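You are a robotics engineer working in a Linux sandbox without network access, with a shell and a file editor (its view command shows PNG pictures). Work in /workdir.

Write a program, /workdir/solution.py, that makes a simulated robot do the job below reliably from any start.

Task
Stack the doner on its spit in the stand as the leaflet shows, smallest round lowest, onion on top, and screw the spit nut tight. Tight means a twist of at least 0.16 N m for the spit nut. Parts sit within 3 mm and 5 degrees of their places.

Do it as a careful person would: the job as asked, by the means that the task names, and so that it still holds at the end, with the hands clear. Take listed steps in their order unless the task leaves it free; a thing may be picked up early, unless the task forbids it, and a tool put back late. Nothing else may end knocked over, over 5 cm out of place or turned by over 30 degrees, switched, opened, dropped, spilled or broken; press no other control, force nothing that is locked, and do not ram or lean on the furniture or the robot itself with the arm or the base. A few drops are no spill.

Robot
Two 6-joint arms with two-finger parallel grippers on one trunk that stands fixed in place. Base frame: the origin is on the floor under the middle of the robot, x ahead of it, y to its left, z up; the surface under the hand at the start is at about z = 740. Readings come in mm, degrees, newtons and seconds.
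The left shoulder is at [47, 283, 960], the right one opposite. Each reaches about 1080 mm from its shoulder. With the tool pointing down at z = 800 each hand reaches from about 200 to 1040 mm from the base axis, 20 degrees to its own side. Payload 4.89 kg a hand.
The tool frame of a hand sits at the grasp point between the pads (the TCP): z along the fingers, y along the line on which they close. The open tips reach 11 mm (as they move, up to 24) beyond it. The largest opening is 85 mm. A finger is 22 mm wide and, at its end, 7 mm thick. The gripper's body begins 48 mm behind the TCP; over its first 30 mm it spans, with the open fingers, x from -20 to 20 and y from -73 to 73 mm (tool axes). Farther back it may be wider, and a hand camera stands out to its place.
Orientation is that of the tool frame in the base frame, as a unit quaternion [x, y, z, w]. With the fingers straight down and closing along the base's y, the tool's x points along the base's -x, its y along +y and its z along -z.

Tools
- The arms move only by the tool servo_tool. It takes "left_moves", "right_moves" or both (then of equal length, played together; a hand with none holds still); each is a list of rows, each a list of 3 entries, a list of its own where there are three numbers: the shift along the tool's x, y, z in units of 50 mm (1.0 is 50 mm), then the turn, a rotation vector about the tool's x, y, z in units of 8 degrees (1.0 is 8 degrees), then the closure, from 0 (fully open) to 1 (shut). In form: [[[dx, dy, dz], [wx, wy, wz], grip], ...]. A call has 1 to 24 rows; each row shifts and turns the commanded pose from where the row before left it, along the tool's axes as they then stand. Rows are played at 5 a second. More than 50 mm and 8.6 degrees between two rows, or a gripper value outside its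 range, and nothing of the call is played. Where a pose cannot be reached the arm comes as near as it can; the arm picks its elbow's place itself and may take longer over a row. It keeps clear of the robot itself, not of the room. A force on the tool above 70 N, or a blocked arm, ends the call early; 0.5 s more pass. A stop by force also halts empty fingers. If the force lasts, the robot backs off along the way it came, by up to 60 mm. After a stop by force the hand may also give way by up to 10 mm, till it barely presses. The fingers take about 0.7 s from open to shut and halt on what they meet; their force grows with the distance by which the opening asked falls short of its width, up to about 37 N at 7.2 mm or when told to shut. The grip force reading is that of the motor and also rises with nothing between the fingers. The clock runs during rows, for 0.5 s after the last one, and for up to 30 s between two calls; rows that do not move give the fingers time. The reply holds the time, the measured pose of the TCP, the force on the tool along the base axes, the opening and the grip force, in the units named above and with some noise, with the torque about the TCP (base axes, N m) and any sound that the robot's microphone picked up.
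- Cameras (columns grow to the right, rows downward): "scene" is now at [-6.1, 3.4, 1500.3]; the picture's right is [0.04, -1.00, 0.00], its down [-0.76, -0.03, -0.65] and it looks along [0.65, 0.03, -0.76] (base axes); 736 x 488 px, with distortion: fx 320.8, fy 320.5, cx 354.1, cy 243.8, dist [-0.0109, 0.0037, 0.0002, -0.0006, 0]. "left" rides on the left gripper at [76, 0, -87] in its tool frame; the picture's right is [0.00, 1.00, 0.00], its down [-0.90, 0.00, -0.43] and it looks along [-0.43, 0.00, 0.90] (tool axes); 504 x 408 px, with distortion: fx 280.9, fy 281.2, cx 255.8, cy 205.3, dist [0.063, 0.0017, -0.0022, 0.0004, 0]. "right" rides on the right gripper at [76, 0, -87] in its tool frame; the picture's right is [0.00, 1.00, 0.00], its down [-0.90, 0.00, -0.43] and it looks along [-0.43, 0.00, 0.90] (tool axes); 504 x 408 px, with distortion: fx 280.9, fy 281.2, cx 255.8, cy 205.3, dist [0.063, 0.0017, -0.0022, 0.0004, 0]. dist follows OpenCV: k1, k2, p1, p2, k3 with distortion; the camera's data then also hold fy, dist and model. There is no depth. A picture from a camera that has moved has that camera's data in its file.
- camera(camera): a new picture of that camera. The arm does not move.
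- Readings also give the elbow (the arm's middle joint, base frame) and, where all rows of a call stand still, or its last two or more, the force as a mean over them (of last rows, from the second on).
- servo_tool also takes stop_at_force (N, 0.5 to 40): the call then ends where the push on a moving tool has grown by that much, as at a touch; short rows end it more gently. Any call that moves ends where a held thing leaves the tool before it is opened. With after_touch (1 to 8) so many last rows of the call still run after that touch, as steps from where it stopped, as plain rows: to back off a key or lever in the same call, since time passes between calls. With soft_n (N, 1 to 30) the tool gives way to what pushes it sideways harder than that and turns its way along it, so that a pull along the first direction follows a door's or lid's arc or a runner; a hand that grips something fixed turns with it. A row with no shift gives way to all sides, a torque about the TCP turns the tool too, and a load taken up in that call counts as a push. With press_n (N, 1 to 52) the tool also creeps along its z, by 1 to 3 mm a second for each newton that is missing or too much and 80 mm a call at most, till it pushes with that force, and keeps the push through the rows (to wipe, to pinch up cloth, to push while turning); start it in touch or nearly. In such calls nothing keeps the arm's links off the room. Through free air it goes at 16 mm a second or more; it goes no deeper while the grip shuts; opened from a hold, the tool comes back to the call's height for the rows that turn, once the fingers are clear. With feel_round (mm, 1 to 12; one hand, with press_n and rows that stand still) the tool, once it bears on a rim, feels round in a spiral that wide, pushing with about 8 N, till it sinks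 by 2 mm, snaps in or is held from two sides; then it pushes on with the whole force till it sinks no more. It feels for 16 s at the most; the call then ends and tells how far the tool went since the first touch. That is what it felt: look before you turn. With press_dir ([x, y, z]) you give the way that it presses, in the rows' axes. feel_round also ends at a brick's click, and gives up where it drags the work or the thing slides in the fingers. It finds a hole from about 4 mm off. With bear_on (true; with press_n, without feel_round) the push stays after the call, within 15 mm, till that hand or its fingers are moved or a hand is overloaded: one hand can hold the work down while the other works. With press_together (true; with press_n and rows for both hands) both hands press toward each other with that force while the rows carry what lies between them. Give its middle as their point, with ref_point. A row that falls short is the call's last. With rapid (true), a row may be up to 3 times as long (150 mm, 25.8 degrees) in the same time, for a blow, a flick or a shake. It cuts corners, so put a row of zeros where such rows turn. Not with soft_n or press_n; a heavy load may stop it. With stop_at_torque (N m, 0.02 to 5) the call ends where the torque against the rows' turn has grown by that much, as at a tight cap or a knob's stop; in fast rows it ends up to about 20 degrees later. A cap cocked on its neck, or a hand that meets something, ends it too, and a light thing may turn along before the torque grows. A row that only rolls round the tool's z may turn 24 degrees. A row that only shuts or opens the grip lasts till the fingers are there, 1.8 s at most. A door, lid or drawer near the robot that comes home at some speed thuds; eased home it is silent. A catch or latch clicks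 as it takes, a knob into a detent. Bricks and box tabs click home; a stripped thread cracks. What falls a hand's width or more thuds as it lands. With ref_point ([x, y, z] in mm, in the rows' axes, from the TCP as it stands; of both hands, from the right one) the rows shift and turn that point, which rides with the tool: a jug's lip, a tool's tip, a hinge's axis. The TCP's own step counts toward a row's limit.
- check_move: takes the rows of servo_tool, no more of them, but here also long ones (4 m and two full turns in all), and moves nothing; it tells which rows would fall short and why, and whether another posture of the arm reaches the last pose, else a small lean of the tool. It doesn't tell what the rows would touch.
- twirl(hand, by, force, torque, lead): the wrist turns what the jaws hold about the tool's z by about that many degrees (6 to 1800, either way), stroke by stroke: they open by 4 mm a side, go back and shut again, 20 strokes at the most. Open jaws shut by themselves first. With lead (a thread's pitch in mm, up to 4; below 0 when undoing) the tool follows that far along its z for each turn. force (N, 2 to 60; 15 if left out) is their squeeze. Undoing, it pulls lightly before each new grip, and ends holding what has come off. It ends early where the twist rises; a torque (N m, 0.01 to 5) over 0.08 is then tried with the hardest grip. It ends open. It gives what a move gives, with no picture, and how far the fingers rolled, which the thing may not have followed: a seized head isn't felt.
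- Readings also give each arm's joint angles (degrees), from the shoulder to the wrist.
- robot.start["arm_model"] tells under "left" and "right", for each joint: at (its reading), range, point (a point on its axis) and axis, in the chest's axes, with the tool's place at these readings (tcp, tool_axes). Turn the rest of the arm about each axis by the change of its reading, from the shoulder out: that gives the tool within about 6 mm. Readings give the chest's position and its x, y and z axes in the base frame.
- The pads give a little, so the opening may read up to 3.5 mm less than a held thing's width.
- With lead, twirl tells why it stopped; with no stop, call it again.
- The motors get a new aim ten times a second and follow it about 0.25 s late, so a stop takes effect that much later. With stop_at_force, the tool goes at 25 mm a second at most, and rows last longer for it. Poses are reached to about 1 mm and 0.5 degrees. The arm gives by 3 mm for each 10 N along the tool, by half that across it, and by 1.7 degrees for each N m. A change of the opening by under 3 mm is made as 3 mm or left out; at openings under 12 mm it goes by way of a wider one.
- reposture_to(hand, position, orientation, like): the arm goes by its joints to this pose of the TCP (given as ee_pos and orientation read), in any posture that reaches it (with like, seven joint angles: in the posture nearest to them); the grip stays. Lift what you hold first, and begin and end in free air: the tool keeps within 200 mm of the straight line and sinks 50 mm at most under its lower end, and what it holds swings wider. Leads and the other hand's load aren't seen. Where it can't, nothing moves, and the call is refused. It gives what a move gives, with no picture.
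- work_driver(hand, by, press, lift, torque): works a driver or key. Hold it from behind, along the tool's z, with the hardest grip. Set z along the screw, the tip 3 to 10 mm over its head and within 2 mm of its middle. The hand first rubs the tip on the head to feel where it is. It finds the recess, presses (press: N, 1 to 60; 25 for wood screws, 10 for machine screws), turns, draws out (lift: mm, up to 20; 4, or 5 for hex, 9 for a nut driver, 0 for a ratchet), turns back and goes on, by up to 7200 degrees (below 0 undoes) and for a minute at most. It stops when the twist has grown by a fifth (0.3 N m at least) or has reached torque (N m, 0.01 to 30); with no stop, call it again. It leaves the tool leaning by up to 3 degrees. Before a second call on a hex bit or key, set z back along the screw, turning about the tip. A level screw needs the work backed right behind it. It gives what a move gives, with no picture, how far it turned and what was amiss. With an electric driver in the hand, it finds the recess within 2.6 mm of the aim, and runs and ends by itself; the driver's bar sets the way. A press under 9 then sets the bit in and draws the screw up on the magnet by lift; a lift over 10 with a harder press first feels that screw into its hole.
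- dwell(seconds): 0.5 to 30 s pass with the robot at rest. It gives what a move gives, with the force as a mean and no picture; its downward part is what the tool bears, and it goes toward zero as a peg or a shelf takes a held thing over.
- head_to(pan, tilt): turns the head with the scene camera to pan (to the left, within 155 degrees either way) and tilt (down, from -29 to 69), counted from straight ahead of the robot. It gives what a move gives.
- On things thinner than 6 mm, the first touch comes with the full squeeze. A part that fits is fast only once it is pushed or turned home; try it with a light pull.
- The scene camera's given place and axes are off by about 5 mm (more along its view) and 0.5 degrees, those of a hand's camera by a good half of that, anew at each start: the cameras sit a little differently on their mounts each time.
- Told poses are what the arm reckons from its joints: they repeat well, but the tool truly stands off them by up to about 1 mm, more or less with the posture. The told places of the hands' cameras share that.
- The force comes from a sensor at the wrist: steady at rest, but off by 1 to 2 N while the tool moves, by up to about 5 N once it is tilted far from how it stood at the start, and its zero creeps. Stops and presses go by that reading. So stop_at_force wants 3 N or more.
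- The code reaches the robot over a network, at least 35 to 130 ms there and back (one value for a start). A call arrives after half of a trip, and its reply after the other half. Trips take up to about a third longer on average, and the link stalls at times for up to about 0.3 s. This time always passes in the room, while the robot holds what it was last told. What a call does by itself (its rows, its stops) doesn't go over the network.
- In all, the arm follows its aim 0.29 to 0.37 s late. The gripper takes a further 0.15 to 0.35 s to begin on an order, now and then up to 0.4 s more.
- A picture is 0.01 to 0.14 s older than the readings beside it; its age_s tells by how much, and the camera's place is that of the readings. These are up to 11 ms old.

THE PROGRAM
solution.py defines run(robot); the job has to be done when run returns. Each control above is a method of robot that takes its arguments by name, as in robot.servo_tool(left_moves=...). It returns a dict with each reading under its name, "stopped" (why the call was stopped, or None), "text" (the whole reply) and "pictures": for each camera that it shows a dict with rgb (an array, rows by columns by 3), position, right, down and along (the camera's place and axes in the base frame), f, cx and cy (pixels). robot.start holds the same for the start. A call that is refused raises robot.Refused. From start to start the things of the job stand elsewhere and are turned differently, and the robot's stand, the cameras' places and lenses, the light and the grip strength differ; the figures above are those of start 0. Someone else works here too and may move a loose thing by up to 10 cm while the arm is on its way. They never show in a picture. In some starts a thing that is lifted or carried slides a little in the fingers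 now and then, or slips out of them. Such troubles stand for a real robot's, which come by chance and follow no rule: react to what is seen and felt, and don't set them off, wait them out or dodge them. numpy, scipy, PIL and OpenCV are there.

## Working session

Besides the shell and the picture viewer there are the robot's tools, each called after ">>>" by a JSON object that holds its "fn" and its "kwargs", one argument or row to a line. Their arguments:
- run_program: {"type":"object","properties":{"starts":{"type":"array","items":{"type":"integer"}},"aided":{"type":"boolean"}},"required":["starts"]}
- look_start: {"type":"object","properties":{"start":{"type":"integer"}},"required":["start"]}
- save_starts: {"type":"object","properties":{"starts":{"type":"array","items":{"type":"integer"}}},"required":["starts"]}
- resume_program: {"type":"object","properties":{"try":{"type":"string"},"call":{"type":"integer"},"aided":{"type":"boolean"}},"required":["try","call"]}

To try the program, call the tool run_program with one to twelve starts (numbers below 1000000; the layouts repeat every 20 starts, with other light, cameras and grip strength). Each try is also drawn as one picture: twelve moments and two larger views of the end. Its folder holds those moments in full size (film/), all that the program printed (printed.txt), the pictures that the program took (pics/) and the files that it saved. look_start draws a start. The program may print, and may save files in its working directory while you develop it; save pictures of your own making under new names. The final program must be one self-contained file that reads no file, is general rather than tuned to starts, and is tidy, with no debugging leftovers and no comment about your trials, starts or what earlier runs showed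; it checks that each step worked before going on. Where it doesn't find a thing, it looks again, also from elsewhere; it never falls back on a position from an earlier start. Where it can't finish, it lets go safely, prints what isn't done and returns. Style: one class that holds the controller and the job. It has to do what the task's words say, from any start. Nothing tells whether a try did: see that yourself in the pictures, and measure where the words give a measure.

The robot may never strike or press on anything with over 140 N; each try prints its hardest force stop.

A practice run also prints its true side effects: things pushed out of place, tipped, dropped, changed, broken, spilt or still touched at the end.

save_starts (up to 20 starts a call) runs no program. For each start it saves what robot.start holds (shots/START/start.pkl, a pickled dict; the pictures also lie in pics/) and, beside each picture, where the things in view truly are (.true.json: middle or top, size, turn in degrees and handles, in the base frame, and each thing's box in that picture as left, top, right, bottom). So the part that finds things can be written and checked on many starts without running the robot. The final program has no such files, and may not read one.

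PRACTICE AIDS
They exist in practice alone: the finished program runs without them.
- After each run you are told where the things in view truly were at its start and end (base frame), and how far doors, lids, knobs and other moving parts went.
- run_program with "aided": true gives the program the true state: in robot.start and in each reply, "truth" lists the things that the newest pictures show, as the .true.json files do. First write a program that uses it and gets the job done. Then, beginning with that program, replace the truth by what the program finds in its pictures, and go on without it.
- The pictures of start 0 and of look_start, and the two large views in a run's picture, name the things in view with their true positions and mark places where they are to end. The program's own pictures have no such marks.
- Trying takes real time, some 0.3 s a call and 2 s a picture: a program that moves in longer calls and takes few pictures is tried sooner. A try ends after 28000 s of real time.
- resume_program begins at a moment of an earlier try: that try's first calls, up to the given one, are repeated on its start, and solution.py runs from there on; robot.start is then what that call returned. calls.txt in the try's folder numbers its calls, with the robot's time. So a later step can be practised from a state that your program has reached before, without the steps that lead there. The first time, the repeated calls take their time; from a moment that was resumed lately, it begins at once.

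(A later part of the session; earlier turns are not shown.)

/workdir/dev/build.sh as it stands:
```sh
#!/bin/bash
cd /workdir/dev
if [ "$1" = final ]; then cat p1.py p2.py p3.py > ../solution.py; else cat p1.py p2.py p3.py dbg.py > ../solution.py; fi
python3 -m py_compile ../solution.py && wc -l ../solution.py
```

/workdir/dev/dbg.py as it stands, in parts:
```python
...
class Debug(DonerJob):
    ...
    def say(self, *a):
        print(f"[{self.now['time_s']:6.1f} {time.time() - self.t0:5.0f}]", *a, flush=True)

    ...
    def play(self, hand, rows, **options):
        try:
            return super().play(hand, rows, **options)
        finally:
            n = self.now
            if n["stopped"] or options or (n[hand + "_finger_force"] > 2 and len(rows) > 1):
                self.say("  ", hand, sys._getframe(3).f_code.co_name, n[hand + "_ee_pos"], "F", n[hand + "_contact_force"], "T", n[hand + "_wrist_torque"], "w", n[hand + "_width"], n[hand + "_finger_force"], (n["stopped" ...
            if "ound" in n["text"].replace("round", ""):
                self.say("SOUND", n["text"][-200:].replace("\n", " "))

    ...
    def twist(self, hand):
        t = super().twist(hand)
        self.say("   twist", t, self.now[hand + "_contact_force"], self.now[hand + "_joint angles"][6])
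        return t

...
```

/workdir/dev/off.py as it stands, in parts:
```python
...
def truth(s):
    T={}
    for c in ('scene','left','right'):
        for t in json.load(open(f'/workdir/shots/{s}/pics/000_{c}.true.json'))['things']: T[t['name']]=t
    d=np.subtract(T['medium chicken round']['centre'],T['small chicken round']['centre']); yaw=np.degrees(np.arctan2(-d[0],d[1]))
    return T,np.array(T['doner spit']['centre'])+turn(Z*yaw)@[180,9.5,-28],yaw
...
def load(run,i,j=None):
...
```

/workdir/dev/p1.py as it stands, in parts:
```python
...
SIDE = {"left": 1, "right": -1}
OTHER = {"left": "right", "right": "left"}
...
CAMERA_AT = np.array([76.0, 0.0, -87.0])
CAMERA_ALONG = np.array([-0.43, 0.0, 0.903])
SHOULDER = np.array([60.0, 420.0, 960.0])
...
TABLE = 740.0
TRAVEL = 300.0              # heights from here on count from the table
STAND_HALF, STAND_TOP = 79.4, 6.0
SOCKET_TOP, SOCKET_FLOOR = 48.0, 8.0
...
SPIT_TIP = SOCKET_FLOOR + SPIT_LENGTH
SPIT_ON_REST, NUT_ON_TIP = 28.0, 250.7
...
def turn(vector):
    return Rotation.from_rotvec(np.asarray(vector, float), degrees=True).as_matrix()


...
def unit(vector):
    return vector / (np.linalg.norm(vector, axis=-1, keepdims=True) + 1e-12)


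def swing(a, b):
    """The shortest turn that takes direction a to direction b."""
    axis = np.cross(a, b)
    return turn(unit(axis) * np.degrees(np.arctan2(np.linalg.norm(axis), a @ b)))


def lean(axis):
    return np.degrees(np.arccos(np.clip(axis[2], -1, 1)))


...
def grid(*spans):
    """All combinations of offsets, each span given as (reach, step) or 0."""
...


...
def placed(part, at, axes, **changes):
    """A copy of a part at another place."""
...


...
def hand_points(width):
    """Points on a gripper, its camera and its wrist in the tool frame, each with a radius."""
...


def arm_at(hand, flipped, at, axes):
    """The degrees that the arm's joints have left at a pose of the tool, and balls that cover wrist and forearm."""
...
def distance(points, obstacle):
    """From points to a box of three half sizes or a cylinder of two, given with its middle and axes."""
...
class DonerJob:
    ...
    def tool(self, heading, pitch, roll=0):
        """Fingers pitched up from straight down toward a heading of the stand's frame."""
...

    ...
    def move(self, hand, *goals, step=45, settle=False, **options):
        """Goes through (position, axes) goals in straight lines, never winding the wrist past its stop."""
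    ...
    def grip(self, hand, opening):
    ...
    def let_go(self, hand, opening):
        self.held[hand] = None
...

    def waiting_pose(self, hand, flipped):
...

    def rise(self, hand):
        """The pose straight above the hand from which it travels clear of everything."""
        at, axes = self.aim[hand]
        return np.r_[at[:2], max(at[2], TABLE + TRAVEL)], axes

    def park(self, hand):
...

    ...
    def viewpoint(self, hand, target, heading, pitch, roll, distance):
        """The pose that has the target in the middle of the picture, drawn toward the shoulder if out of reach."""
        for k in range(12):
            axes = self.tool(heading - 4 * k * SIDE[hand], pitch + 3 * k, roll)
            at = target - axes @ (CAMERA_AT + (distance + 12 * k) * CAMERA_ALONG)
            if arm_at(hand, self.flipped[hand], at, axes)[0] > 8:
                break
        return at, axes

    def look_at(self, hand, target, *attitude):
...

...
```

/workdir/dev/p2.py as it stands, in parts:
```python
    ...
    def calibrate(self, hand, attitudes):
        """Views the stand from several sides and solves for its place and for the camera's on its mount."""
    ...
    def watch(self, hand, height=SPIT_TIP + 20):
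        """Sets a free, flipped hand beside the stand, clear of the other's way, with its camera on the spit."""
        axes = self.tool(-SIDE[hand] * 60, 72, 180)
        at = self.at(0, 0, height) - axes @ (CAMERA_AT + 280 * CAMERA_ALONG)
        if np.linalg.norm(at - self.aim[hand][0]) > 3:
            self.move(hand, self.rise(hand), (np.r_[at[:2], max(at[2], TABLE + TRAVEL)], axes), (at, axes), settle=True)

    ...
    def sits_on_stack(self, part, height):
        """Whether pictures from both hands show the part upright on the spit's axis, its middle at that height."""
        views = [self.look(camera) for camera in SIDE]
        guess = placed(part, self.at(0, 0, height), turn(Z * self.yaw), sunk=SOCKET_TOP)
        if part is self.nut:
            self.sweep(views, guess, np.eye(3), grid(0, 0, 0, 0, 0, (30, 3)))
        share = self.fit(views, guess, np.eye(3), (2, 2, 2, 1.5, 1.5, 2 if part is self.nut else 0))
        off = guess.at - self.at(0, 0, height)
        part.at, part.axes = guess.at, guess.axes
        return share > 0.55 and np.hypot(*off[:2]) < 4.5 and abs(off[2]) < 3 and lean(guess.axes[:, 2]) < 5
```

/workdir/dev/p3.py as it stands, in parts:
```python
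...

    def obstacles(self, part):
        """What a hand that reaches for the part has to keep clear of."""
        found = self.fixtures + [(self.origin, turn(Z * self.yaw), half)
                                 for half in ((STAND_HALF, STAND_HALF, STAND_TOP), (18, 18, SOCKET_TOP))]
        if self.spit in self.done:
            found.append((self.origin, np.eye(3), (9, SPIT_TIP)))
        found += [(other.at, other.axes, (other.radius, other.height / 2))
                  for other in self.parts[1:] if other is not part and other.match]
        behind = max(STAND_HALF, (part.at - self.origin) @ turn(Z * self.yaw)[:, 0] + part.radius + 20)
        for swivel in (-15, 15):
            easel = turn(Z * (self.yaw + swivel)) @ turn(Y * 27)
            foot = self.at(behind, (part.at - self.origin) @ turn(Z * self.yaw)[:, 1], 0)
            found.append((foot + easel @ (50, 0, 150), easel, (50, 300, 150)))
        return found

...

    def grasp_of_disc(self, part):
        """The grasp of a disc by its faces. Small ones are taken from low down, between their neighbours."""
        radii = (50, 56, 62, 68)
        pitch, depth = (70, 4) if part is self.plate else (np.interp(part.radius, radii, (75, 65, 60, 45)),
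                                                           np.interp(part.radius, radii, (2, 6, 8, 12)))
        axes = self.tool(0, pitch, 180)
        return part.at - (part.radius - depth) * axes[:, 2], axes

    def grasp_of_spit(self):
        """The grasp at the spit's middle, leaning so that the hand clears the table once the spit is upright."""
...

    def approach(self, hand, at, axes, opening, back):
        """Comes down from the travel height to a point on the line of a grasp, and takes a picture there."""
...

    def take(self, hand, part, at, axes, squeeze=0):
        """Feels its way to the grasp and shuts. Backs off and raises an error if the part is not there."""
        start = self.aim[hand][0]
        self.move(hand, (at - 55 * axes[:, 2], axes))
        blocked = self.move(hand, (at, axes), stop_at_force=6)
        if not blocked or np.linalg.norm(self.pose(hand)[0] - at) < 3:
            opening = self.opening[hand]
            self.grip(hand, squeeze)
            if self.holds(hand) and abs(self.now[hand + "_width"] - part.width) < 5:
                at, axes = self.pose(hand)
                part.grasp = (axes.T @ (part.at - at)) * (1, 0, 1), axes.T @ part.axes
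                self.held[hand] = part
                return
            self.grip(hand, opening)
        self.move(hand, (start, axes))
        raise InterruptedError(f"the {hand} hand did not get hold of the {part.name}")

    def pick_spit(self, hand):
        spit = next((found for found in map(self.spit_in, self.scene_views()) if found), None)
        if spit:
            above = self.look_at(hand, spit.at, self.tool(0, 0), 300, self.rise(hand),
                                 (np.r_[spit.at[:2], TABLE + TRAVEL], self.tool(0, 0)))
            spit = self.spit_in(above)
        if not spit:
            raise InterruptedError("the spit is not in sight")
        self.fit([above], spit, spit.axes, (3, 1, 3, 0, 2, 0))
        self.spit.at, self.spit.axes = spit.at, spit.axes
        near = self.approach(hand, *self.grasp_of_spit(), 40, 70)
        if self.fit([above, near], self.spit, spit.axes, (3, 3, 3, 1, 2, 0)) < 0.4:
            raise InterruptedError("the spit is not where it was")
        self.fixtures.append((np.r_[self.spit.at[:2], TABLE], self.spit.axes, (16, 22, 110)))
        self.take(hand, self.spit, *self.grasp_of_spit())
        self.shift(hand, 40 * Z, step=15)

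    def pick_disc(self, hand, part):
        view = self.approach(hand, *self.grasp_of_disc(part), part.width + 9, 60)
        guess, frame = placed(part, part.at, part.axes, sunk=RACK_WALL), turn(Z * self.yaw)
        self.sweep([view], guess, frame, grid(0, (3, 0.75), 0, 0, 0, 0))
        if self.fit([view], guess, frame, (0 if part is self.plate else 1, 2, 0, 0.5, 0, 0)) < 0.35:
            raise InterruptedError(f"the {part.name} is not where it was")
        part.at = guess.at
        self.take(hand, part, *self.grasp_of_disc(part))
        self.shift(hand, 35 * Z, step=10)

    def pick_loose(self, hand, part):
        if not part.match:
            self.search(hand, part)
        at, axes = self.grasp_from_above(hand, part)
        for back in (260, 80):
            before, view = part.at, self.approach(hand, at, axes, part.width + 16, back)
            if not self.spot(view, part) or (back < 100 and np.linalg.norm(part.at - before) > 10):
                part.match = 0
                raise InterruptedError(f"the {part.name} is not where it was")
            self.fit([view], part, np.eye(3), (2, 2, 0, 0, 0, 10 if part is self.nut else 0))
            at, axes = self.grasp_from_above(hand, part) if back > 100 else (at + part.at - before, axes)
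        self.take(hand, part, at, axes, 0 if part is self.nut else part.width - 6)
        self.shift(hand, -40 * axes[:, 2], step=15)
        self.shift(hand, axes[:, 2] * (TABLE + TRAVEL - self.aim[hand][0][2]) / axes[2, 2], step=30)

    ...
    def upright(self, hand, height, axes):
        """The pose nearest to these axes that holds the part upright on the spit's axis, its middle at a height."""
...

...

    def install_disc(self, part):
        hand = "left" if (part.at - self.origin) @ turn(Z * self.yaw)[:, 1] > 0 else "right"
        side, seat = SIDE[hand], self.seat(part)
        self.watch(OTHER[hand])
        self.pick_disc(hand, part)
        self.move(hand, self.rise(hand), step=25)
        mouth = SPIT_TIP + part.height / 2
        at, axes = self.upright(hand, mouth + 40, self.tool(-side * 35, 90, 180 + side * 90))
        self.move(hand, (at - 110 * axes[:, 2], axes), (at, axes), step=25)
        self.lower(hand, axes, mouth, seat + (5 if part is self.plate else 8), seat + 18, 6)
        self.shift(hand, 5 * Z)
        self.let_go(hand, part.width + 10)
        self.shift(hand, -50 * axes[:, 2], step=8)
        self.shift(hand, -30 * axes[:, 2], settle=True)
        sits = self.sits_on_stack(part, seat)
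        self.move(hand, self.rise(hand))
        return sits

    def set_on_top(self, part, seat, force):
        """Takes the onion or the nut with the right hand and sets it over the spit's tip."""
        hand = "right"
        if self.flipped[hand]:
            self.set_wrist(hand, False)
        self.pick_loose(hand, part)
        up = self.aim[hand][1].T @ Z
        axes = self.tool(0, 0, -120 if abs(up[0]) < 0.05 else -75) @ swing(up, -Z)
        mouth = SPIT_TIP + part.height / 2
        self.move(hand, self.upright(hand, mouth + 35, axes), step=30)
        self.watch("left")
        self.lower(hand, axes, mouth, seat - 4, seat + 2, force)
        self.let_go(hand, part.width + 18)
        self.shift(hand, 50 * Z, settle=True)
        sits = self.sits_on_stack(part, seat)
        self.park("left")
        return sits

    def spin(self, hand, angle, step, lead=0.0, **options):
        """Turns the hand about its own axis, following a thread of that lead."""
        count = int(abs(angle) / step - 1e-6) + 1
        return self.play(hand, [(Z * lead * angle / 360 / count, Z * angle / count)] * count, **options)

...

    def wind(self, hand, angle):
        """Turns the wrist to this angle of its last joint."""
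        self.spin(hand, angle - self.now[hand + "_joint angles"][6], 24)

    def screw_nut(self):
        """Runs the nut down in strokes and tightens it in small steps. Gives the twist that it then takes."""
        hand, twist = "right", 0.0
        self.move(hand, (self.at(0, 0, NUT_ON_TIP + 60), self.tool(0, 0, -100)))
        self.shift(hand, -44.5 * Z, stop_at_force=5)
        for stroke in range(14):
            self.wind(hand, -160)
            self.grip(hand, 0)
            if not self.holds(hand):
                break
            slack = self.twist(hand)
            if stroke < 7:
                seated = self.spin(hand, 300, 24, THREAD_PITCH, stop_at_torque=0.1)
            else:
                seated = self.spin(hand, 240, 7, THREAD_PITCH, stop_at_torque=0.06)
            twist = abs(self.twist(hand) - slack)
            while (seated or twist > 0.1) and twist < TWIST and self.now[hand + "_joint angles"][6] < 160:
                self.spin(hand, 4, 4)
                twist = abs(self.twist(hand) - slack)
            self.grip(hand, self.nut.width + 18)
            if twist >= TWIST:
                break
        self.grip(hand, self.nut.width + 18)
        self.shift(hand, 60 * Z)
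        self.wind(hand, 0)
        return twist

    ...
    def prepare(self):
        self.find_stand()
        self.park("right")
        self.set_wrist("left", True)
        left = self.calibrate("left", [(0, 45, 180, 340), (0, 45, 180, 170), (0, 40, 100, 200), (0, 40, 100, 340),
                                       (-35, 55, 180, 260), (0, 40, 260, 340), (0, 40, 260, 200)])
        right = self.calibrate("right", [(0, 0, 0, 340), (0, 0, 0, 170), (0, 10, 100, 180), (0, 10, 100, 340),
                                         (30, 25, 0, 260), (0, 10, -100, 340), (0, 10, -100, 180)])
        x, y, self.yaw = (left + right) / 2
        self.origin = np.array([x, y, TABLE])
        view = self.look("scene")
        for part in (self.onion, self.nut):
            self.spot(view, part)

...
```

```bash
cd /workdir/dev; python3 - <<'E'
s=open('p3.py').read()
a=s.index('    def obstacles(self, part):'); b=s.index('    def grasp_of_disc(self, part):')
s=s[:a]+'''    def obstacles(self, hand, part):
        """What a hand that works on the part has to keep clear of."""
        frame, (other_at, other_axes) = turn(Z * self.yaw), self.pose(OTHER[hand])
        found = self.fixtures + [(self.origin, frame, half) for half in ((STAND_HALF, STAND_HALF, STAND_TOP), (18, 18, SOCKET_TOP))]
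        found += [(other_at + other_axes @ at, other_axes, half) for at, half in (((0, 0, -135), (55, 155)), ((70, 0, -100), (32, 24, 25)))]
        if self.spit in self.done:
            found.append((self.origin, frame, (9, SPIT_TIP)))
        found += [(other.at, other.axes, (other.radius, other.height / 2))
                  for other in self.parts[1:] if other is not part and other.match]
        x, y, _ = (part.at - self.origin) @ frame
        foot = self.at(max(STAND_HALF, x + part.radius + 20), y, 0)
        for swivel in (-15, 15):
            easel = frame @ turn(Z * swivel) @ turn(Y * 27)
            found.append((foot + easel @ (50, 0, 150), easel, (50, 300, 150)))
        return found

    def clearance(self, hand, at, axes, width, obstacles, run):
        """The least gap between the arm and the obstacles as it comes in along the tool's axis from that far."""
        (slack, arm), far = (arm_at(hand, self.flipped[hand], point, axes) for point in (at, at - run * axes[:, 2]))
        if min(slack, far[0]) < 6:
            return -np.inf
        points = hand_points(width)
        path = points[:, :3] @ axes.T + at - np.linspace(0, min(run, 150), 6)[:, None, None] * axes[:, 2]
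        balls = np.r_[np.c_[path.reshape(-1, 3), np.tile(points[:, 3], 6)], arm, far[1]]
        return min((distance(balls[:, :3], obstacle) - balls[:, 3]).min() for obstacle in obstacles)

    def clearest(self, hand, part, width, choices):
        """Of (cost, position, axes, run) choices, the pose that best weighs its clearance against its cost."""
        obstacles, best = self.obstacles(hand, part), (-np.inf,)
        for cost, at, axes, run in sorted(choices, key=lambda choice: choice[0]):
            if best[0] >= 17 - cost:
                break
            gap = self.clearance(hand, at, axes, width, obstacles, run)
            score = min(gap, 12) + 0.2 * min(gap, 25) - cost
            if score > best[0]:
                best = (score, at, axes)
        if len(best) == 1:
            raise RuntimeError(f"the {hand} hand cannot reach with the {part.name}")
        return best[1:]

    def grasp_from_above(self, hand, part):
        """The grasp of the onion or the nut that keeps the hand clearest, leaning only if it has to."""
        choices = []
        for tilt, roll in grid((30, 10), (150, 15)):
            axes = self.tool(0, 0, roll) @ turn(Y * tilt)
            if part is self.nut:
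                at = part.at + 4.5 * Z - 11 * axes[:, 2]
            else:
                at = part.at + (0.17 * abs(tilt) - 7) * Z - 16 * axes[:, 2]
            choices.append((0.2 * abs(tilt) + 0.01 * abs(roll), at, axes, (at[2] - TABLE - TRAVEL) / axes[2, 2]))
        return self.clearest(hand, part, part.width + 16, choices)

'''+s[b:]
s=s.replace('''    def take(self, hand, part, at, axes, squeeze=0):''','''    def take(self, hand, part, at, axes):''').replace('self.grip(hand, squeeze)','self.grip(hand, part.squeeze)')
s=s.replace(", 0 if part is self.nut else part.width - 6)",")")
a=s.index('    def pick_spit(self, hand):'); b=s.index('    def pick_disc(self, hand, part):')
s=s[:a]+'''    def pick_spit(self, hand):
        spit = next((found for found in map(self.spit_in, self.scene_views()) if found), None)
        if spit:
            self.move(hand, self.rise(hand), (np.r_[spit.at[:2], TABLE + TRAVEL], self.tool(0, 0)))
            above = self.look_at(hand, spit.at, 0, 0, 0, 300)
            spit = self.spit_in(above)
        if not spit:
            raise InterruptedError("the spit is not in sight")
        self.spit.at, self.spit.axes = spit.at, spit.axes
        near = self.approach(hand, *self.grasp_of_spit(), 40, 70)
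        other_way = placed(spit, spit.at, spit.axes @ turn(Y * 180))
        shares = [self.fit([above, near], guess, spit.axes, (3, 3, 3, 1, 2, 0)) for guess in (self.spit, other_way)]
        if shares[0] < max(0.6, shares[1]):
            raise InterruptedError("the spit does not lie as it seemed to")
        if not self.fixtures:
            foot, frame = np.r_[(self.spit.at - 11 * self.spit.axes[:, 2])[:2], TABLE], spit.axes @ turn(-X * 90)
            self.fixtures += [(foot + y * frame[:, 1], frame, half)
                              for y, half in ((0, (17, 90, 4)), (-78, (15, 7, 36)), (78, (15, 7, 36)))]
        self.take(hand, self.spit, *self.grasp_of_spit())
        self.shift(hand, 40 * Z, step=15)

'''+s[b:]
a=s.index('    def install_disc(self, part):'); b=s.index('    def spin(self')
s=s[:a]+'''    def install_disc(self, part):
        hand = "left" if (part.at - self.origin) @ turn(Z * self.yaw)[:, 1] > 0 else "right"
        seat, mouth = self.seat(part), SPIT_TIP + part.height / 2
        self.watch(OTHER[hand])
        self.pick_disc(hand, part)
        at, axes = self.clearest(hand, part, part.width + 10, [
            (0.05 * abs(heading - 30) + 0.4 * fall, *self.upright(hand, seat + fall, self.tool(-SIDE[hand] * heading, 90, 90)), 80)
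            for heading in range(-10, 55, 5) for fall in (10, 20, 30, 40)])
        release = (at + axes @ part.grasp[0])[2] - TABLE
        self.move(hand, self.rise(hand), step=25)
        at, axes = self.upright(hand, mouth + 40, axes)
        self.move(hand, (at - 110 * axes[:, 2], axes), (at, axes), step=25)
        self.lower(hand, axes, mouth, release - 2, release + 8, 6)
        self.shift(hand, 5 * Z)
        self.let_go(hand, part.width + 10)
        self.shift(hand, -50 * axes[:, 2], step=8)
        self.shift(hand, -30 * axes[:, 2], settle=True)
        sits = self.sits_on_stack(part, seat)
        self.move(hand, self.rise(hand))
        return sits

    def set_on_top(self, part, seat, force):
        """Takes the onion or the nut with the right hand and sets it over the spit's tip."""
        hand, mouth = "right", SPIT_TIP + part.height / 2
        if self.flipped[hand]:
            self.set_wrist(hand, False)
        self.pick_loose(hand, part)
        leaning = swing(self.aim[hand][1].T @ Z, -Z)
        choices = [(roll, *self.upright(hand, seat, self.tool(0, 0, roll) @ leaning)) for roll in range(-150, 151, 15)]
        _, axes = self.clearest(hand, part, part.width + 18, [
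            (0.02 * abs(roll + 120) + 40 * max(0, -axes[1, 2]), at, axes, 110) for roll, at, axes in choices])
        self.move(hand, self.upright(hand, mouth + 35, axes), step=30)
        self.watch("left")
        self.lower(hand, axes, mouth, seat - 4, seat + 2, force)
        self.let_go(hand, part.width + 18)
        self.shift(hand, 50 * Z, settle=True)
        sits = self.sits_on_stack(part, seat)
        self.park("left")
        return sits

'''+s[b:]
open('p3.py','w').write(s)
s=open('p2.py').read()
s=s.replace("abs(off[2]) < 3 and","abs(off[2]) < 4.5 and")
s=s.replace('''        axes = self.tool(-SIDE[hand] * 60, 72, 180)
        at = self.at(0, 0, height) - axes @ (CAMERA_AT + 280 * CAMERA_ALONG)
''','''        at, axes = self.viewpoint(hand, self.at(0, 0, height), -SIDE[hand] * 60, 72, 180, 280)
''')
open('p2.py','w').write(s)
E
cat > dry.py <<'E'
from off import *
import collections
NAMES={'spit':'doner spit','nut':'spit nut'}
class Dry(DonerJob):
    def setup(self,s):
        self.T,self.o,self.y=truth(s); self.log=collections.defaultdict(lambda:[999,999]); self.stage=''
        self.P={h:self.pose0(h) for h in SIDE}; self.cur=None
    def pose0(self,h): return DonerJob.pose(self,h)
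    def pose(self,h): return self.aim[h]
    def true(self,p):
        n=[k for k in self.T if k==NAMES.get(p.name,p.name) or (p.name in k and p.name in('plate','onion'))][0]
        return np.array(self.T[n]['centre'],float)
    def play(self,hand,rows,**o):
        who=[sys._getframe(i).f_code.co_name for i in range(1,5)]; who=[w for w in who if w not in('move','shift','rest','grip')][0]
        at,axes=self.aim[hand]; p=self.cur or self.spit
        obs=self.obstacles(hand,p)[:-2]+[(self.origin-500*Z,np.eye(3),(2000,2000,500))]
        for shift,spin in rows:
            at,axes=at+axes@shift,axes@turn(spin)
            sl,arm=arm_at(hand,self.flipped[hand],at,axes); pts=hand_points(round(self.opening[hand] if not self.held[hand] else self.held[hand].width))
            B=np.r_[np.c_[pts[:,:3]@axes.T+at,pts[:,3]],arm]
            gap=min((distance(B[:,:3],ob)-B[:,3]).min() for ob in obs)
            k=(p.name,who,hand); self.log[k]=[min(self.log[k][0],sl),min(self.log[k][1],gap)]
        self.aim[hand]=(at,axes); self.now=dict(self.now); self.now[hand+'_width']=self.opening[hand]; return False
    def set_wrist(self,hand,flipped):
        self.park(hand); self.flipped[hand]=flipped; self.aim[hand]=self.waiting_pose(hand,flipped)
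    def look(self,c): return None
    def find_stand(self): self.origin,self.yaw=self.o,self.y
    def stand_in(self,v): return SimpleNamespace(at=self.o,axes=turn(Z*self.y))
    def solve_mount(self,h,v): return np.r_[self.o[:2],self.y]
    def spot(self,v,p): p.at=self.true(p); p.match=1; return True
    def scene_views(self): yield None
    def spit_in(self,v): return placed(self.spit,self.true(self.spit),turn(Z*self.y)@turn(X*90))
    def fit(self,*a): return .9
    def sweep(self,*a): return .9
    def find_rounds(self,v):
        for p in [self.plate]+self.rounds: p.at,p.axes,p.match=self.true(p),turn(Z*self.y)@turn(X*90),1
    def find_plate(self,v): pass
    def take(self,hand,part,at,axes):
        self.move(hand,(at-55*axes[:,2],axes)); self.move(hand,(at,axes)); part.grasp=(axes.T@(part.at-at))*(1,0,1),axes.T@part.axes; self.held[hand]=part
    def measure_grasp(self,h): pass
    def lower(self,hand,axes,mouth,goal,enough,force):
        self.notes.append(f"{self.held[hand].name[:8]} h{np.degrees(np.arctan2(axes[1,2],axes[0,2]))-self.yaw:.0f} t{lean(-axes[:,2]):.0f} +{goal-self.seat(self.held[hand]):.0f}")
        self.move(hand,self.upright(hand,mouth+22,axes)); self.move(hand,self.upright(hand,goal,axes))
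    def sits_on_stack(self,p,h): p.at,p.axes=self.at(0,0,h),np.eye(3); return True
    def screw_nut(self):
        self.move('right',(self.at(0,0,NUT_ON_TIP+60),self.tool(0,0,-100))); self.shift('right',-44.5*Z); self.shift('right',60*Z); return 1
    def install(self,p): self.cur=p; return super().install(p)
def one(s):
    j=Dry(SimpleNamespace(start=pickle.load(open(f'/workdir/shots/{s}/start.pkl','rb')),Refused=KeyError)); j.setup(s); j.notes=[]
    j.run()
    return f"{s} {j.o[:2].round()} {j.y:.0f} "+'|'.join(j.notes[1:])+''.join(f"\n     {k} slack {v[0]:.0f} gap {v[1]:.0f}" for k,v in j.log.items() if v[0]<5 or (v[1]<4 and not(k[1] in('take','pick_disc','pick_spit') and v[1]>-1)))
if __name__=='__main__':
    from multiprocessing import Pool
    print('\n'.join(Pool(4).map(one,[int(a) for a in sys.argv[1:]] or range(20))))
E
nproc; time python3 dry.py 2>&1 | grep -v "doner is stacked" | cut -c1-250 | head -120
```

```text
2
multiprocessing.pool.RemoteTraceback: 
"""
Traceback (most recent call last):
  File "/workdir/dev/dry.py", line 49, in one
    j=Dry(SimpleNamespace(start=pickle.load(open(f'/workdir/shots/{s}/start.pkl','rb')),Refused=KeyError)); j.setup(s); j.notes=[]
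  File "<string>", line 166, in __init__
  File "/workdir/dev/dry.py", line 9, in pose
    def pose(self,h): return self.aim[h]
                             ^^^^^^^^
AttributeError: 'Dry' object has no attribute 'aim'
"""

The above exception was the direct cause of the following exception:

Traceback (most recent call last):
  File "/workdir/dev/dry.py", line 54, in <module>
    print('\n'.join(Pool(4).map(one,[int(a) for a in sys.argv[1:]] or range(20))))
                    ~~~~~~~~~~~^^^^^^^^^^^^^^^^^^^^^^^^^^^^^^^^^^^^^^^^^^^^^^^^^
AttributeError: 'Dry' object has no attribute 'aim'
real	0m0.507s
user	0m0.596s
sys	0m0.095s
```

```bash
cd /workdir/dev; sed -i "s/    def pose(self,h): return self.aim\[h\]/    def pose(self,h): return self.aim[h] if hasattr(self,'aim') else DonerJob.pose(self,h)/; s/Pool(4)/Pool(2)/" dry.py; export OMP_NUM_THREADS=1; time python3 dry.py 2>&1 | grep -v "doner is stacked" | cut -c1-250 | head -120
```

```text
stopping: the right hand cannot reach with the nut
not done: nut
stopping: the right hand cannot reach with the onion
not done: onion, nut
stopping: the right hand cannot reach with the onion
not done: onion, nut
stopping: the right hand cannot reach with the nut
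not done: nut
stopping: the right hand cannot reach with the onion
not done: onion, nut
0 [697. -28.] -4 plate h-35 t90 +18|small la h-35 t90 +28|small ch h30 t90 +28|medium l h30 t90 +28|medium c h-30 t90 +28|large la h-30 t90 +28|large ch h30 t90 +28|onion h4 t0 +-4|nut h120 t10 +7
     ('onion', 'lower', 'right') slack 29 gap -2
     ('onion', 'let_go', 'right') slack 33 gap 2
1 [756.  22.] 7 plate h-35 t90 +18|small la h-35 t90 +28|small ch h30 t90 +28|medium l h30 t90 +28|medium c h-30 t90 +28|large la h-30 t90 +28|large ch h30 t90 +28|onion h-7 t0 +-4
     ('spit', 'park', 'left') slack 2 gap 51
     ('onion', 'lower', 'right') slack 17 gap -2
     ('onion', 'let_go', 'right') slack 22 gap 2
2 [700. -72.] 6 plate h-35 t90 +18|small la h-35 t90 +28|small ch h30 t90 +28|medium l h30 t90 +28|medium c h-30 t90 +28|large la h-30 t90 +28|large ch h30 t90 +28|onion h-6 t0 +-4|nut h-6 t0 +7
     ('spit', 'park', 'left') slack -10 gap 51
     ('onion', 'lower', 'right') slack 32 gap -2
     ('onion', 'let_go', 'right') slack 35 gap 2
3 [678.   8.] 0 plate h-35 t90 +18|small la h-35 t90 +28|small ch h30 t90 +28|medium l h30 t90 +28|medium c h-30 t90 +28|large la h-30 t90 +28|large ch h30 t90 +28|onion h-0 t0 +-4|nut h-0 t0 +7
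     ('onion', 'lower', 'right') slack 29 gap -2
     ('onion', 'let_go', 'right') slack 32 gap 2
4 [690. -37.] -6 plate h-35 t90 +18|small la h-35 t90 +28|small ch h30 t90 +28|medium l h30 t90 +28|medium c h-30 t90 +28|large la h-30 t90 +28|large ch h30 t90 +28|onion h6 t0 +-4|nut h6 t0 +7
     ('onion', 'lower', 'right') slack 31 gap -2
     ('onion', 'let_go', 'right') slack 34 gap 2
5 [767.   4.] 0 plate h-35 t90 +18|small la h-35 t90 +28|small ch h30 t90 +28|medium l h30 t90 +28|medium c h-30 t90 +28|large la h-30 t90 +28|large ch h30 t90 +28|onion h-0 t0 +-4
     ('spit', 'park', 'left') slack 4 gap 51
     ('onion', 'lower', 'right') slack 17 gap -2
     ('onion', 'let_go', 'right') slack 22 gap 2
6 [691. -79.] -7 plate h-35 t90 +18|small la h-35 t90 +28|small ch h30 t90 +28|medium l h30 t90 +28|medium c h-30 t90 +28|large la h-30 t90 +28|large ch h30 t90 +28|onion h7 t0 +-4|nut h7 t0 +7
     ('onion', 'lower', 'right') slack 33 gap -2
     ('onion', 'let_go', 'right') slack 36 gap 2
7 [762.  74.] 3 plate h-35 t90 +18|small la h-35 t90 +28|small ch h30 t90 +28|medium l h30 t90 +28|medium c h-30 t90 +28|large la h-30 t90 +28|large ch h30 t90 +28
8 [638. -11.] 1 plate h-35 t90 +18|small la h-35 t90 +28|small ch h30 t90 +28|medium l h30 t90 +28|medium c h-30 t90 +28|large la h-30 t90 +28|large ch h30 t90 +28|onion h-1 t0 +-4|nut h-1 t0 +7
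     ('onion', 'lower', 'right') slack 34 gap -2
     ('onion', 'let_go', 'right') slack 37 gap 2
9 [754.  87.] 5 plate h-35 t90 +18|small la h-35 t90 +28|small ch h30 t90 +28|medium l h30 t90 +28|medium c h-30 t90 +28|large la h-30 t90 +28|large ch h30 t90 +28
10 [ 675. -184.] -3 plate h-35 t90 +18|small la h-35 t90 +28|small ch h30 t90 +28|medium l h30 t90 +28|medium c h-30 t90 +28|large la h-30 t90 +28|large ch h30 t90 +28|onion h3 t0 +-4|nut h3 t0 +7
     ('spit', 'park', 'left') slack -10 gap 51
     ('onion', 'lower', 'right') slack 39 gap -2
     ('onion', 'let_go', 'right') slack 42 gap 2
11 [635.  67.] 2 plate h-35 t90 +18|small la h-35 t90 +28|small ch h30 t90 +28|medium l h30 t90 +28|medium c h-30 t90 +28|large la h-30 t90 +28|large ch h30 t90 +28|onion h120 t10 +-4|nut h120 t30 +7
     ('onion', 'lower', 'right') slack 29 gap -2
     ('onion', 'let_go', 'right') slack 33 gap 2
12 [673.  66.] 2 plate h-35 t90 +18|small la h-35 t90 +28|small ch h30 t90 +28|medium l h30 t90 +28|medium c h-30 t90 +28|large la h-30 t90 +28|large ch h30 t90 +28|onion h-2 t0 +-4|nut h-2 t0 +7
     ('onion', 'lower', 'right') slack 24 gap -2
     ('onion', 'let_go', 'right') slack 28 gap 2
13 [642.  12.] 7 plate h-35 t90 +18|small la h-35 t90 +28|small ch h30 t90 +28|medium l h30 t90 +28|medium c h-30 t90 +28|large la h-30 t90 +28|large ch h30 t90 +28|onion h-7 t0 +-4|nut h-7 t0 +7
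     ('onion', 'lower', 'right') slack 32 gap -2
     ('onion', 'let_go', 'right') slack 35 gap 2
14 [ 764. -210.] -5 plate h-35 t90 +18|small la h-35 t90 +28|small ch h30 t90 +28|medium l h30 t90 +28|medium c h-30 t90 +28|large la h-30 t90 +28|large ch h30 t90 +28|onion h5 t0 +-4|nut h5 t0 +7
     ('spit', 'park', 'left') slack -1 gap 51
     ('onion', 'lower', 'right') slack 31 gap -2
     ('onion', 'let_go', 'right') slack 34 gap 2
15 [773. -51.] -5 plate h-35 t90 +18|small la h-35 t90 +28|small ch h30 t90 +28|medium l h30 t90 +28|medium c h-30 t90 +28|large la h-30 t90 +28|large ch h30 t90 +28|onion h5 t0 +-4|nut h5 t0 +7
     ('spit', 'park', 'left') slack -5 gap 51
     ('onion', 'lower', 'right') slack 21 gap -2
     ('onion', 'let_go', 'right') slack 25 gap 2
16 [643. -61.] -2 plate h-35 t90 +18|small la h-35 t90 +28|small ch h30 t90 +28|medium l h30 t90 +28|medium c h-30 t90 +28|large la h-30 t90 +28|large ch h30 t90 +28|onion h2 t0 +-4|nut h120 t10 +7
     ('onion', 'lower', 'right') slack 36 gap -2
     ('onion', 'let_go', 'right') slack 40 gap 2
17 [819. -42.] 5 plate h-35 t90 +18|small la h-35 t90 +28|small ch h30 t90 +28|medium l h30 t90 +28|medium c h-30 t90 +28|large la h-30 t90 +28|large ch h30 t90 +28
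     ('spit', 'park', 'left') slack -8 gap 51
18 [695.  38.] 3 plate h-35 t90 +18|small la h-35 t90 +28|small ch h30 t90 +28|medium l h30 t90 +28|medium c h-30 t90 +28|large la h-30 t90 +28|large ch h30 t90 +28|onion h-3 t0 +-4|nut h120 t10 +7
     ('onion', 'lower', 'right') slack 24 gap -2
     ('onion', 'let_go', 'right') slack 28 gap 2
19 [658.  32.] -1 plate h-35 t90 +18|small la h-35 t90 +28|small ch h30 t90 +28|medium l h30 t90 +28|medium c h-30 t90 +28|large la h-30 t90 +28|large ch h30 t90 +28|onion h1 t0 +-4|nut h120 t10 +7
     ('onion', 'lower', 'right') slack 29 gap -2
     ('onion', 'let_go', 'right') slack 33 gap 2
real	0m29.150s
user	0m51.745s
sys	0m0.102s
```

```bash
cd /workdir/dev; python3 - <<'E'
s=open('p1.py').read()
s=s.replace('''    def rise(self, hand):
        """The pose straight above the hand from which it travels clear of everything."""
        at, axes = self.aim[hand]
        return np.r_[at[:2], max(at[2], TABLE + TRAVEL)], axes
''','''    def slack(self, hand, at, axes):
        return arm_at(hand, self.flipped[hand], at, axes)[0]

    def above(self, hand, at, axes):
        """The pose over this one at which the hand travels clear of everything, drawn in if that is out of reach."""
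        top = np.r_[at[:2], max(at[2], TABLE + TRAVEL)]
        inward = unit((SHOULDER * (1, SIDE[hand], 1) - top) * (1, 1, 0))
        tops = (top + by * inward for by in range(0, 200, 10))
        return next((point for point in tops if self.slack(hand, point, axes) > 4), top), axes

    def rise(self, hand):
        return self.above(hand, *self.aim[hand])

    def travel(self, hand, at, axes, **options):
        """Goes up, across and down to a pose."""
        self.move(hand, self.rise(hand), self.above(hand, at, axes), (at, axes), **options)
''')
s=s.replace("if arm_at(hand, self.flipped[hand], at, axes)[0] > 8:","if self.slack(hand, at, axes) > 8:")
open('p1.py','w').write(s)
s=open('p2.py').read()
s=s.replace('''            self.move(hand, self.rise(hand), (np.r_[at[:2], max(at[2], TABLE + TRAVEL)], axes), (at, axes), settle=True)''','''            self.travel(hand, at, axes, settle=True)''')
open('p2.py','w').write(s)
s=open('p3.py').read()
s=s.replace('''    def obstacles(self, hand, part):
        """What a hand that works on the part has to keep clear of."""''','''    def obstacles(self, hand, part):
        """What a hand has to keep clear of as it reaches for the part, or sets it on the stack."""''')
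s=s.replace('''        found += [(other.at, other.axes, (other.radius, other.height / 2))
                  for other in self.parts[1:] if other is not part and other.match]''','''        found += [(other.at, other.axes, (other.radius, other.height / 2)) for other in self.parts[1:]
                  if other is not part and other.match and not (self.held[hand] and other in self.done)]''')
s=s.replace('''        if self.spit in self.done:
            found.append''','''        if self.spit in self.done and not self.held[hand]:
            found.append''')
s=s.replace('''        x, y, _ = (part.at - self.origin) @ frame
''','''        x, y, _ = np.zeros(3) if self.held[hand] else (part.at - self.origin) @ frame
''')
s=s.replace('''        """The grasp of the onion or the nut that keeps the hand clearest, leaning only if it has to."""
        choices = []
        for tilt, roll in grid((30, 10), (150, 15)):
''','''        """The grasp of the onion or the nut that keeps the hand clearest, leaning only as far as it has to."""
        top = self.at(0, 0, SPIT_TIP + 70)
        least = next((t for t in (0, 10, 20) if self.slack(hand, top, self.tool(-SIDE[hand] * 30, t, 120)) > 12), 30)
        choices = []
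        for tilt, roll in grid((30, 10), (150, 15)):
            if abs(tilt) < least:
                continue
''')
s=s.replace('''            (0.02 * abs(roll + 120) + 40 * max(0, -axes[1, 2]), at, axes, 110) for roll, at, axes in choices])''',
'''            (0.02 * abs(roll + 120) - 0.2 * min(self.slack(hand, at, axes), 25), at, axes, 0) for roll, at, axes in choices])''')
s=s.replace("self.upright(hand, seat, self.tool(0, 0, roll) @ leaning))","self.upright(hand, mouth + 35, self.tool(0, 0, roll) @ leaning))")
s=s.replace('''        self.shift(hand, 50 * Z, settle=True)
        sits = self.sits_on_stack(part, seat)
        self.park("left")
''','''        self.shift(hand, 35 * Z, settle=True)
        sits = self.sits_on_stack(part, seat)
        for hand in SIDE:
            self.park(hand)
''')
s=s.replace('''        self.spin(hand, angle - self.now[hand + "_joint angles"][6], 24)''','''        self.spin(hand, angle - self.wound(hand), 24)''')
s=s.replace('''    def wind(self, hand, angle):
        """Turns the wrist to this angle of its last joint."""
''','''    def wound(self, hand):
        """The angle of the wrist's last joint, counted the way the nut tightens."""
        return -SIDE[hand] * self.now[hand + "_joint angles"][6]

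    def wind(self, hand, angle):
''')
s=s.replace('self.now[hand + "_joint angles"][6] < 160','self.wound(hand) < 160')
s=s.replace('''        hand, twist = "right", 0.0
        self.move(hand, (self.at(0, 0, NUT_ON_TIP + 60), self.tool(0, 0, -100)))
        self.shift(hand, -44.5 * Z, stop_at_force=5)
''','''        over, axes, twist = self.at(0, 0, NUT_ON_TIP + 38), self.tool(0, 0), 0.0
        slacks = {hand: arm_at(hand, False, over, axes)[0] for hand in SIDE}
        hand = "right" if slacks["right"] > min(12, slacks["left"]) else "left"
        self.set_wrist(hand, False)
        self.opening[hand] = self.nut.width + 18
        self.travel(hand, over, axes)
        self.shift(hand, -22.5 * Z, stop_at_force=5)
''')
s=s.replace('''        self.shift(hand, 60 * Z)
        self.wind(hand, 0)''','''        self.shift(hand, Z * (over - self.aim[hand][0])[2])
        self.wind(hand, 0)''')
s=s.replace('''        left = self.calibrate("left", [(0, 45, 180, 340), (0, 45, 180, 170), (0, 40, 100, 200), (0, 40, 100, 340),
                                       (-35, 55, 180, 260), (0, 40, 260, 340), (0, 40, 260, 200)])''','''        left = self.calibrate("left", [(0, 45, 180, 340), (0, 45, 180, 170), (0, 40, 100, 200), (0, 40, 100, 340),
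                                       (0, 40, 260, 340), (0, 40, 260, 200), (-35, 55, 180, 260)])''')
open('p3.py','w').write(s)
s=open('dry.py').read()
s=s.replace("""        self.move('right',(self.at(0,0,NUT_ON_TIP+60),self.tool(0,0,-100))); self.shift('right',-44.5*Z); self.shift('right',60*Z); return 1""",
"""        over, axes = self.at(0, 0, NUT_ON_TIP + 38), self.tool(0, 0)
        slacks = {hand: arm_at(hand, False, over, axes)[0] for hand in SIDE}
        hand = "right" if slacks["right"] > min(12, slacks["left"]) else "left"
        self.set_wrist(hand, False); self.travel(hand, over, axes); self.notes.append(f'screw {hand} {slacks[hand]:.0f}'); return 1""")
s=s.replace("""f"{self.held[hand].name[:8]} h""","""f"{self.held[hand].name[:1]} h""").replace("if w not in('move','shift','rest','grip')","if w not in('move','shift','rest','grip','travel')").replace("range(1,5)","range(1,6)")
s=s.replace("('take','pick_disc','pick_spit')","('take','pick_disc','pick_spit','let_go','install_disc')").replace("v[0]<5","v[0]<4")
open('dry.py','w').write(s)
E
export OMP_NUM_THREADS=1; time python3 dry.py 2>&1 | grep -v "doner is stacked" | sed 's/ t90//g' | cut -c1-250 | head -100
```

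```text
0 [697. -28.] -4 p h-40 +18|s h-40 +8|s h40 +8|m h30 +8|m h-30 +8|l h-30 +8|l h30 +8|o h4 t0 +-4|n h120 t10 +7|screw right 29
     ('small chicken round', 'let_go', 'right') slack 45 gap -3
     ('medium lamb round', 'let_go', 'right') slack 45 gap -3
     ('medium chicken round', 'install_disc', 'left') slack 36 gap -3
     ('medium chicken round', 'let_go', 'left') slack 49 gap -3
     ('large lamb round', 'install_disc', 'left') slack 34 gap -3
     ('large lamb round', 'let_go', 'left') slack 49 gap -3
     ('large chicken round', 'install_disc', 'right') slack 31 gap -3
     ('large chicken round', 'let_go', 'right') slack 44 gap -3
1 [756.  22.] 7 p h-10 +18|s h-40 +8|s h40 +8|m h30 +8|m h-30 +8|l h-30 +8|l h30 +8|o h-7 t0 +-4|n h-7 t0 +7|screw right 17
     ('small lamb round', 'let_go', 'left') slack 51 gap -1
     ('small chicken round', 'let_go', 'right') slack 44 gap -3
     ('medium lamb round', 'let_go', 'right') slack 50 gap -3
     ('medium chicken round', 'install_disc', 'left') slack 40 gap -3
     ('medium chicken round', 'let_go', 'left') slack 52 gap -3
     ('large lamb round', 'install_disc', 'left') slack 32 gap -3
     ('large lamb round', 'let_go', 'left') slack 52 gap -3
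     ('large chicken round', 'install_disc', 'right') slack 31 gap -3
     ('large chicken round', 'let_go', 'right') slack 50 gap -3
2 [700. -72.] 6 p h-10 +18|s h-40 +8|s h40 +8|m h30 +8|m h-30 +8|l h-30 +8|l h30 +8|o h-6 t0 +-4|n h-6 t0 +7|screw right 31
     ('small lamb round', 'let_go', 'left') slack 51 gap -1
     ('small chicken round', 'let_go', 'right') slack 35 gap -3
     ('medium lamb round', 'let_go', 'right') slack 42 gap -3
     ('medium chicken round', 'install_disc', 'left') slack 39 gap -3
     ('medium chicken round', 'let_go', 'left') slack 51 gap -3
     ('large lamb round', 'install_disc', 'left') slack 31 gap -3
     ('large lamb round', 'let_go', 'left') slack 51 gap -3
     ('large chicken round', 'install_disc', 'right') slack 28 gap -3
     ('large chicken round', 'let_go', 'right') slack 41 gap -3
3 [678.   8.] 0 p h-10 +18|s h-40 +8|s h5 +8|m h30 +8|m h-30 +8|l h-30 +8|l h30 +8|o h-0 t0 +-4|n h-0 t0 +7|screw right 29
     ('small lamb round', 'let_go', 'left') slack 45 gap -1
     ('small chicken round', 'let_go', 'right') slack 49 gap -3
     ('medium lamb round', 'let_go', 'right') slack 45 gap -3
     ('medium chicken round', 'install_disc', 'left') slack 30 gap -3
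     ('medium chicken round', 'let_go', 'left') slack 43 gap -3
     ('large lamb round', 'install_disc', 'left') slack 30 gap -3
     ('large lamb round', 'let_go', 'left') slack 43 gap -3
     ('large chicken round', 'install_disc', 'right') slack 31 gap -3
     ('large chicken round', 'let_go', 'right') slack 44 gap -3
4 [690. -37.] -6 p h-10 +18|s h-40 +8|s h40 +8|m h30 +8|m h-30 +8|l h-30 +8|l h30 +8|o h6 t0 +-4|n h6 t0 +7|screw right 30
     ('small lamb round', 'let_go', 'left') slack 48 gap -1
     ('small chicken round', 'let_go', 'right') slack 43 gap -3
     ('medium lamb round', 'let_go', 'right') slack 43 gap -3
     ('medium chicken round', 'install_disc', 'left') slack 35 gap -3
     ('medium chicken round', 'let_go', 'left') slack 49 gap -3
     ('large lamb round', 'install_disc', 'left') slack 33 gap -3
     ('large lamb round', 'let_go', 'left') slack 49 gap -3
     ('large chicken round', 'install_disc', 'right') slack 30 gap -3
     ('large chicken round', 'let_go', 'right') slack 42 gap -3
5 [767.   4.] 0 p h-10 +18|s h-40 +8|s h40 +8|m h30 +8|m h-30 +8|l h-30 +8|l h30 +8|o h-0 t0 +-4|n h-0 t0 +7|screw right 17
     ('small chicken round', 'let_go', 'right') slack 49 gap -3
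     ('medium lamb round', 'let_go', 'right') slack 50 gap -3
     ('medium chicken round', 'install_disc', 'left') slack 43 gap -3
     ('medium chicken round', 'let_go', 'left') slack 51 gap -3
     ('large lamb round', 'install_disc', 'left') slack 31 gap -3
     ('large lamb round', 'let_go', 'left') slack 51 gap -3
     ('large chicken round', 'install_disc', 'right') slack 32 gap -3
     ('large chicken round', 'let_go', 'right') slack 51 gap -3
6 [691. -79.] -7 p h-10 +18|s h-40 +8|s h40 +8|m h30 +8|m h-30 +8|l h-30 +8|l h30 +8|o h7 t0 +-4|n h7 t0 +7|screw right 33
     ('small lamb round', 'let_go', 'left') slack 51 gap -1
     ('small chicken round', 'let_go', 'right') slack 40 gap -3
     ('medium lamb round', 'let_go', 'right') slack 39 gap -3
     ('medium chicken round', 'install_disc', 'left') slack 40 gap -3
     ('medium chicken round', 'let_go', 'left') slack 52 gap -3
     ('large lamb round', 'install_disc', 'left') slack 32 gap -3
     ('large lamb round', 'let_go', 'left') slack 52 gap -3
     ('large chicken round', 'install_disc', 'right') slack 26 gap -3
     ('large chicken round', 'let_go', 'right') slack 39 gap -3
7 [762.  74.] 3 p h-10 +18|s h-40 +8|s h5 +8|m h30 +8|m h-30 +8|l h-30 +8|l h30 +8|o h60 t10 +-4|n h60 t10 +7|screw left 24
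     ('small lamb round', 'let_go', 'left') slack 48 gap -1
     ('small chicken round', 'let_go', 'right') slack 42 gap -3
     ('medium lamb round', 'let_go', 'right') slack 47 gap -3
     ('medium chicken round', 'install_disc', 'left') slack 36 gap -3
     ('medium chicken round', 'let_go', 'left') slack 50 gap -3
     ('large lamb round', 'install_disc', 'left') slack 33 gap -3
     ('large lamb round', 'let_go', 'left') slack 50 gap -3
     ('large chicken round', 'install_disc', 'right') slack 30 gap -3
     ('large chicken round', 'let_go', 'right') slack 47 gap -3
8 [638. -11.] 1 p h-10 +18|s h-40 +8|s h5 +8|m h30 +8|m h-30 +8|l h-30 +8|l h30 +8|o h-1 t0 +-4|n h-1 t0 +7|screw right 34
     ('small lamb round', 'let_go', 'left') slack 41 gap -1
     ('small chicken round', 'let_go', 'right') slack 48 gap -3
     ('medium lamb round', 'let_go', 'right') slack 38 gap -3
     ('medium chicken round', 'install_disc', 'left') slack 27 gap -3
     ('medium chicken round', 'let_go', 'left') slack 40 gap -3
     ('large lamb round', 'install_disc', 'left') slack 27 gap -3
     ('large lamb round', 'let_go', 'left') slack 40 gap -3
     ('large chicken round', 'install_disc', 'right') slack 24 gap -3
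     ('large chicken round', 'let_go', 'right') slack 37 gap -3
9 [754.  87.] 5 p h-10 +18|s h-40 +8|s h5 +8|m h30 +8|m h-30 +8|l h-30 +8|l h30 +8|o h60 t10 +-4|n h60 t10 +7|screw left 26
     ('small lamb round', 'let_go', 'left') slack 49 gap -1
     ('small chicken round', 'let_go', 'right') slack 42 gap -3
     ('medium lamb round', 'let_go', 'right') slack 47 gap -3
     ('medium chicken round', 'install_disc', 'left') slack 34 gap -3
     ('medium chicken round', 'let_go', 'left') slack 48 gap -3
     ('large lamb round', 'install_disc', 'left') slack 34 gap -3
     ('large lamb round', 'let_go', 'left') slack 48 gap -3
     ('large chicken round', 'install_disc', 'right') slack 30 gap -3
     ('large chicken round', 'let_go', 'right') slack 47 gap -3
10 [ 675. -184.] -3 p h-40 +18|s h-40 +8|s h40 +8|m h30 +8|m h-30 +8|l h-30 +8|l h30 +8|o h3 t0 +-4|n h3 t0 +7|screw right 39
     ('small chicken round', 'let_go', 'right') slack 32 gap -3
real	0m19.197s
user	0m34.146s
sys	0m0.120s
```

```bash
cd /workdir/dev; sed -i 's/        self.shift(hand, 5 \* Z)/        self.shift(hand, 7 * Z)/' p3.py; sed -i 's/and v\[1\]>-1)/and v[1]>-2)/' dry.py; export OMP_NUM_THREADS=1; python3 dry.py 2>&1 | grep -v "doner is stacked" | sed 's/ t90//g; s/ +8//g; s/|m h30|m h-30|l h-30|l h30//' | cut -c1-250 | head -60
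```

```text
0 [697. -28.] -4 p h-40 +18|s h-40|s h40|o h4 t0 +-4|n h120 t10 +7|screw right 29
1 [756.  22.] 7 p h-10 +18|s h-40|s h40|o h-7 t0 +-4|n h-7 t0 +7|screw right 17
2 [700. -72.] 6 p h-10 +18|s h-40|s h40|o h-6 t0 +-4|n h-6 t0 +7|screw right 31
3 [678.   8.] 0 p h-10 +18|s h-40|s h5|o h-0 t0 +-4|n h-0 t0 +7|screw right 29
4 [690. -37.] -6 p h-10 +18|s h-40|s h40|o h6 t0 +-4|n h6 t0 +7|screw right 30
5 [767.   4.] 0 p h-10 +18|s h-40|s h40|o h-0 t0 +-4|n h-0 t0 +7|screw right 17
6 [691. -79.] -7 p h-10 +18|s h-40|s h40|o h7 t0 +-4|n h7 t0 +7|screw right 33
7 [762.  74.] 3 p h-10 +18|s h-40|s h5|o h60 t10 +-4|n h60 t10 +7|screw left 24
8 [638. -11.] 1 p h-10 +18|s h-40|s h5|o h-1 t0 +-4|n h-1 t0 +7|screw right 34
9 [754.  87.] 5 p h-10 +18|s h-40|s h5|o h60 t10 +-4|n h60 t10 +7|screw left 26
10 [ 675. -184.] -3 p h-40 +18|s h-40|s h40|o h3 t0 +-4|n h3 t0 +7|screw right 39
11 [635.  67.] 2 p h-10 +18|s h-10|s h40|o h120 t10 +-4|n h120 t30 +7|screw right 28
12 [673.  66.] 2 p h-40 +18|s h-40|s h5|o h-2 t0 +-4|n h-2 t0 +7|screw right 24
13 [642.  12.] 7 p h-10 +18|s h-40|s h5|o h-7 t0 +-4|n h-7 t0 +7|screw right 32
14 [ 764. -210.] -5 p h-10 +18|s h-40|s h40|o h5 t0 +-4|n h5 t0 +7|screw right 31
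15 [773. -51.] -5 p h-10 +18|s h-40|s h40|o h5 t0 +-4|n h5 t0 +7|screw right 21
16 [643. -61.] -2 p h-10 +18|s h-40|s h40|o h2 t0 +-4|n h120 t10 +7|screw right 36
17 [819. -42.] 5 p h-10 +18|s h-40|s h5|o h60 t10 +-4|n h60 t10 +7|screw right 11
     ('nut', 'retreat', 'right') slack -0 gap 46
18 [695.  38.] 3 p h-10 +18|s h-40|s h40|o h-3 t0 +-4|n h105 t10 +7|screw right 24
19 [658.  32.] -1 p h-40 +18|s h-40|s h40|o h1 t0 +-4|n h120 t10 +7|screw right 29
```

```bash
cd /workdir/dev; python3 - <<'E'
s=open('dbg.py').read()
s=s.replace('''        self.say("   twist", t, self.now[hand + "_contact_force"], self.now[hand + "_joint angles"][6])''','''        self.say("   twist", t, self.now[hand + "_contact_force"], self.wound(hand))''')
s=s.replace('''            if "ound" in n["text"].replace("round", ""):''','''            if "ound" in n["text"].replace("round", "") or "thud" in n["text"]:''')
open('dbg.py','w').write(s)
E
./build.sh
```

```text
1162 ../solution.py
```

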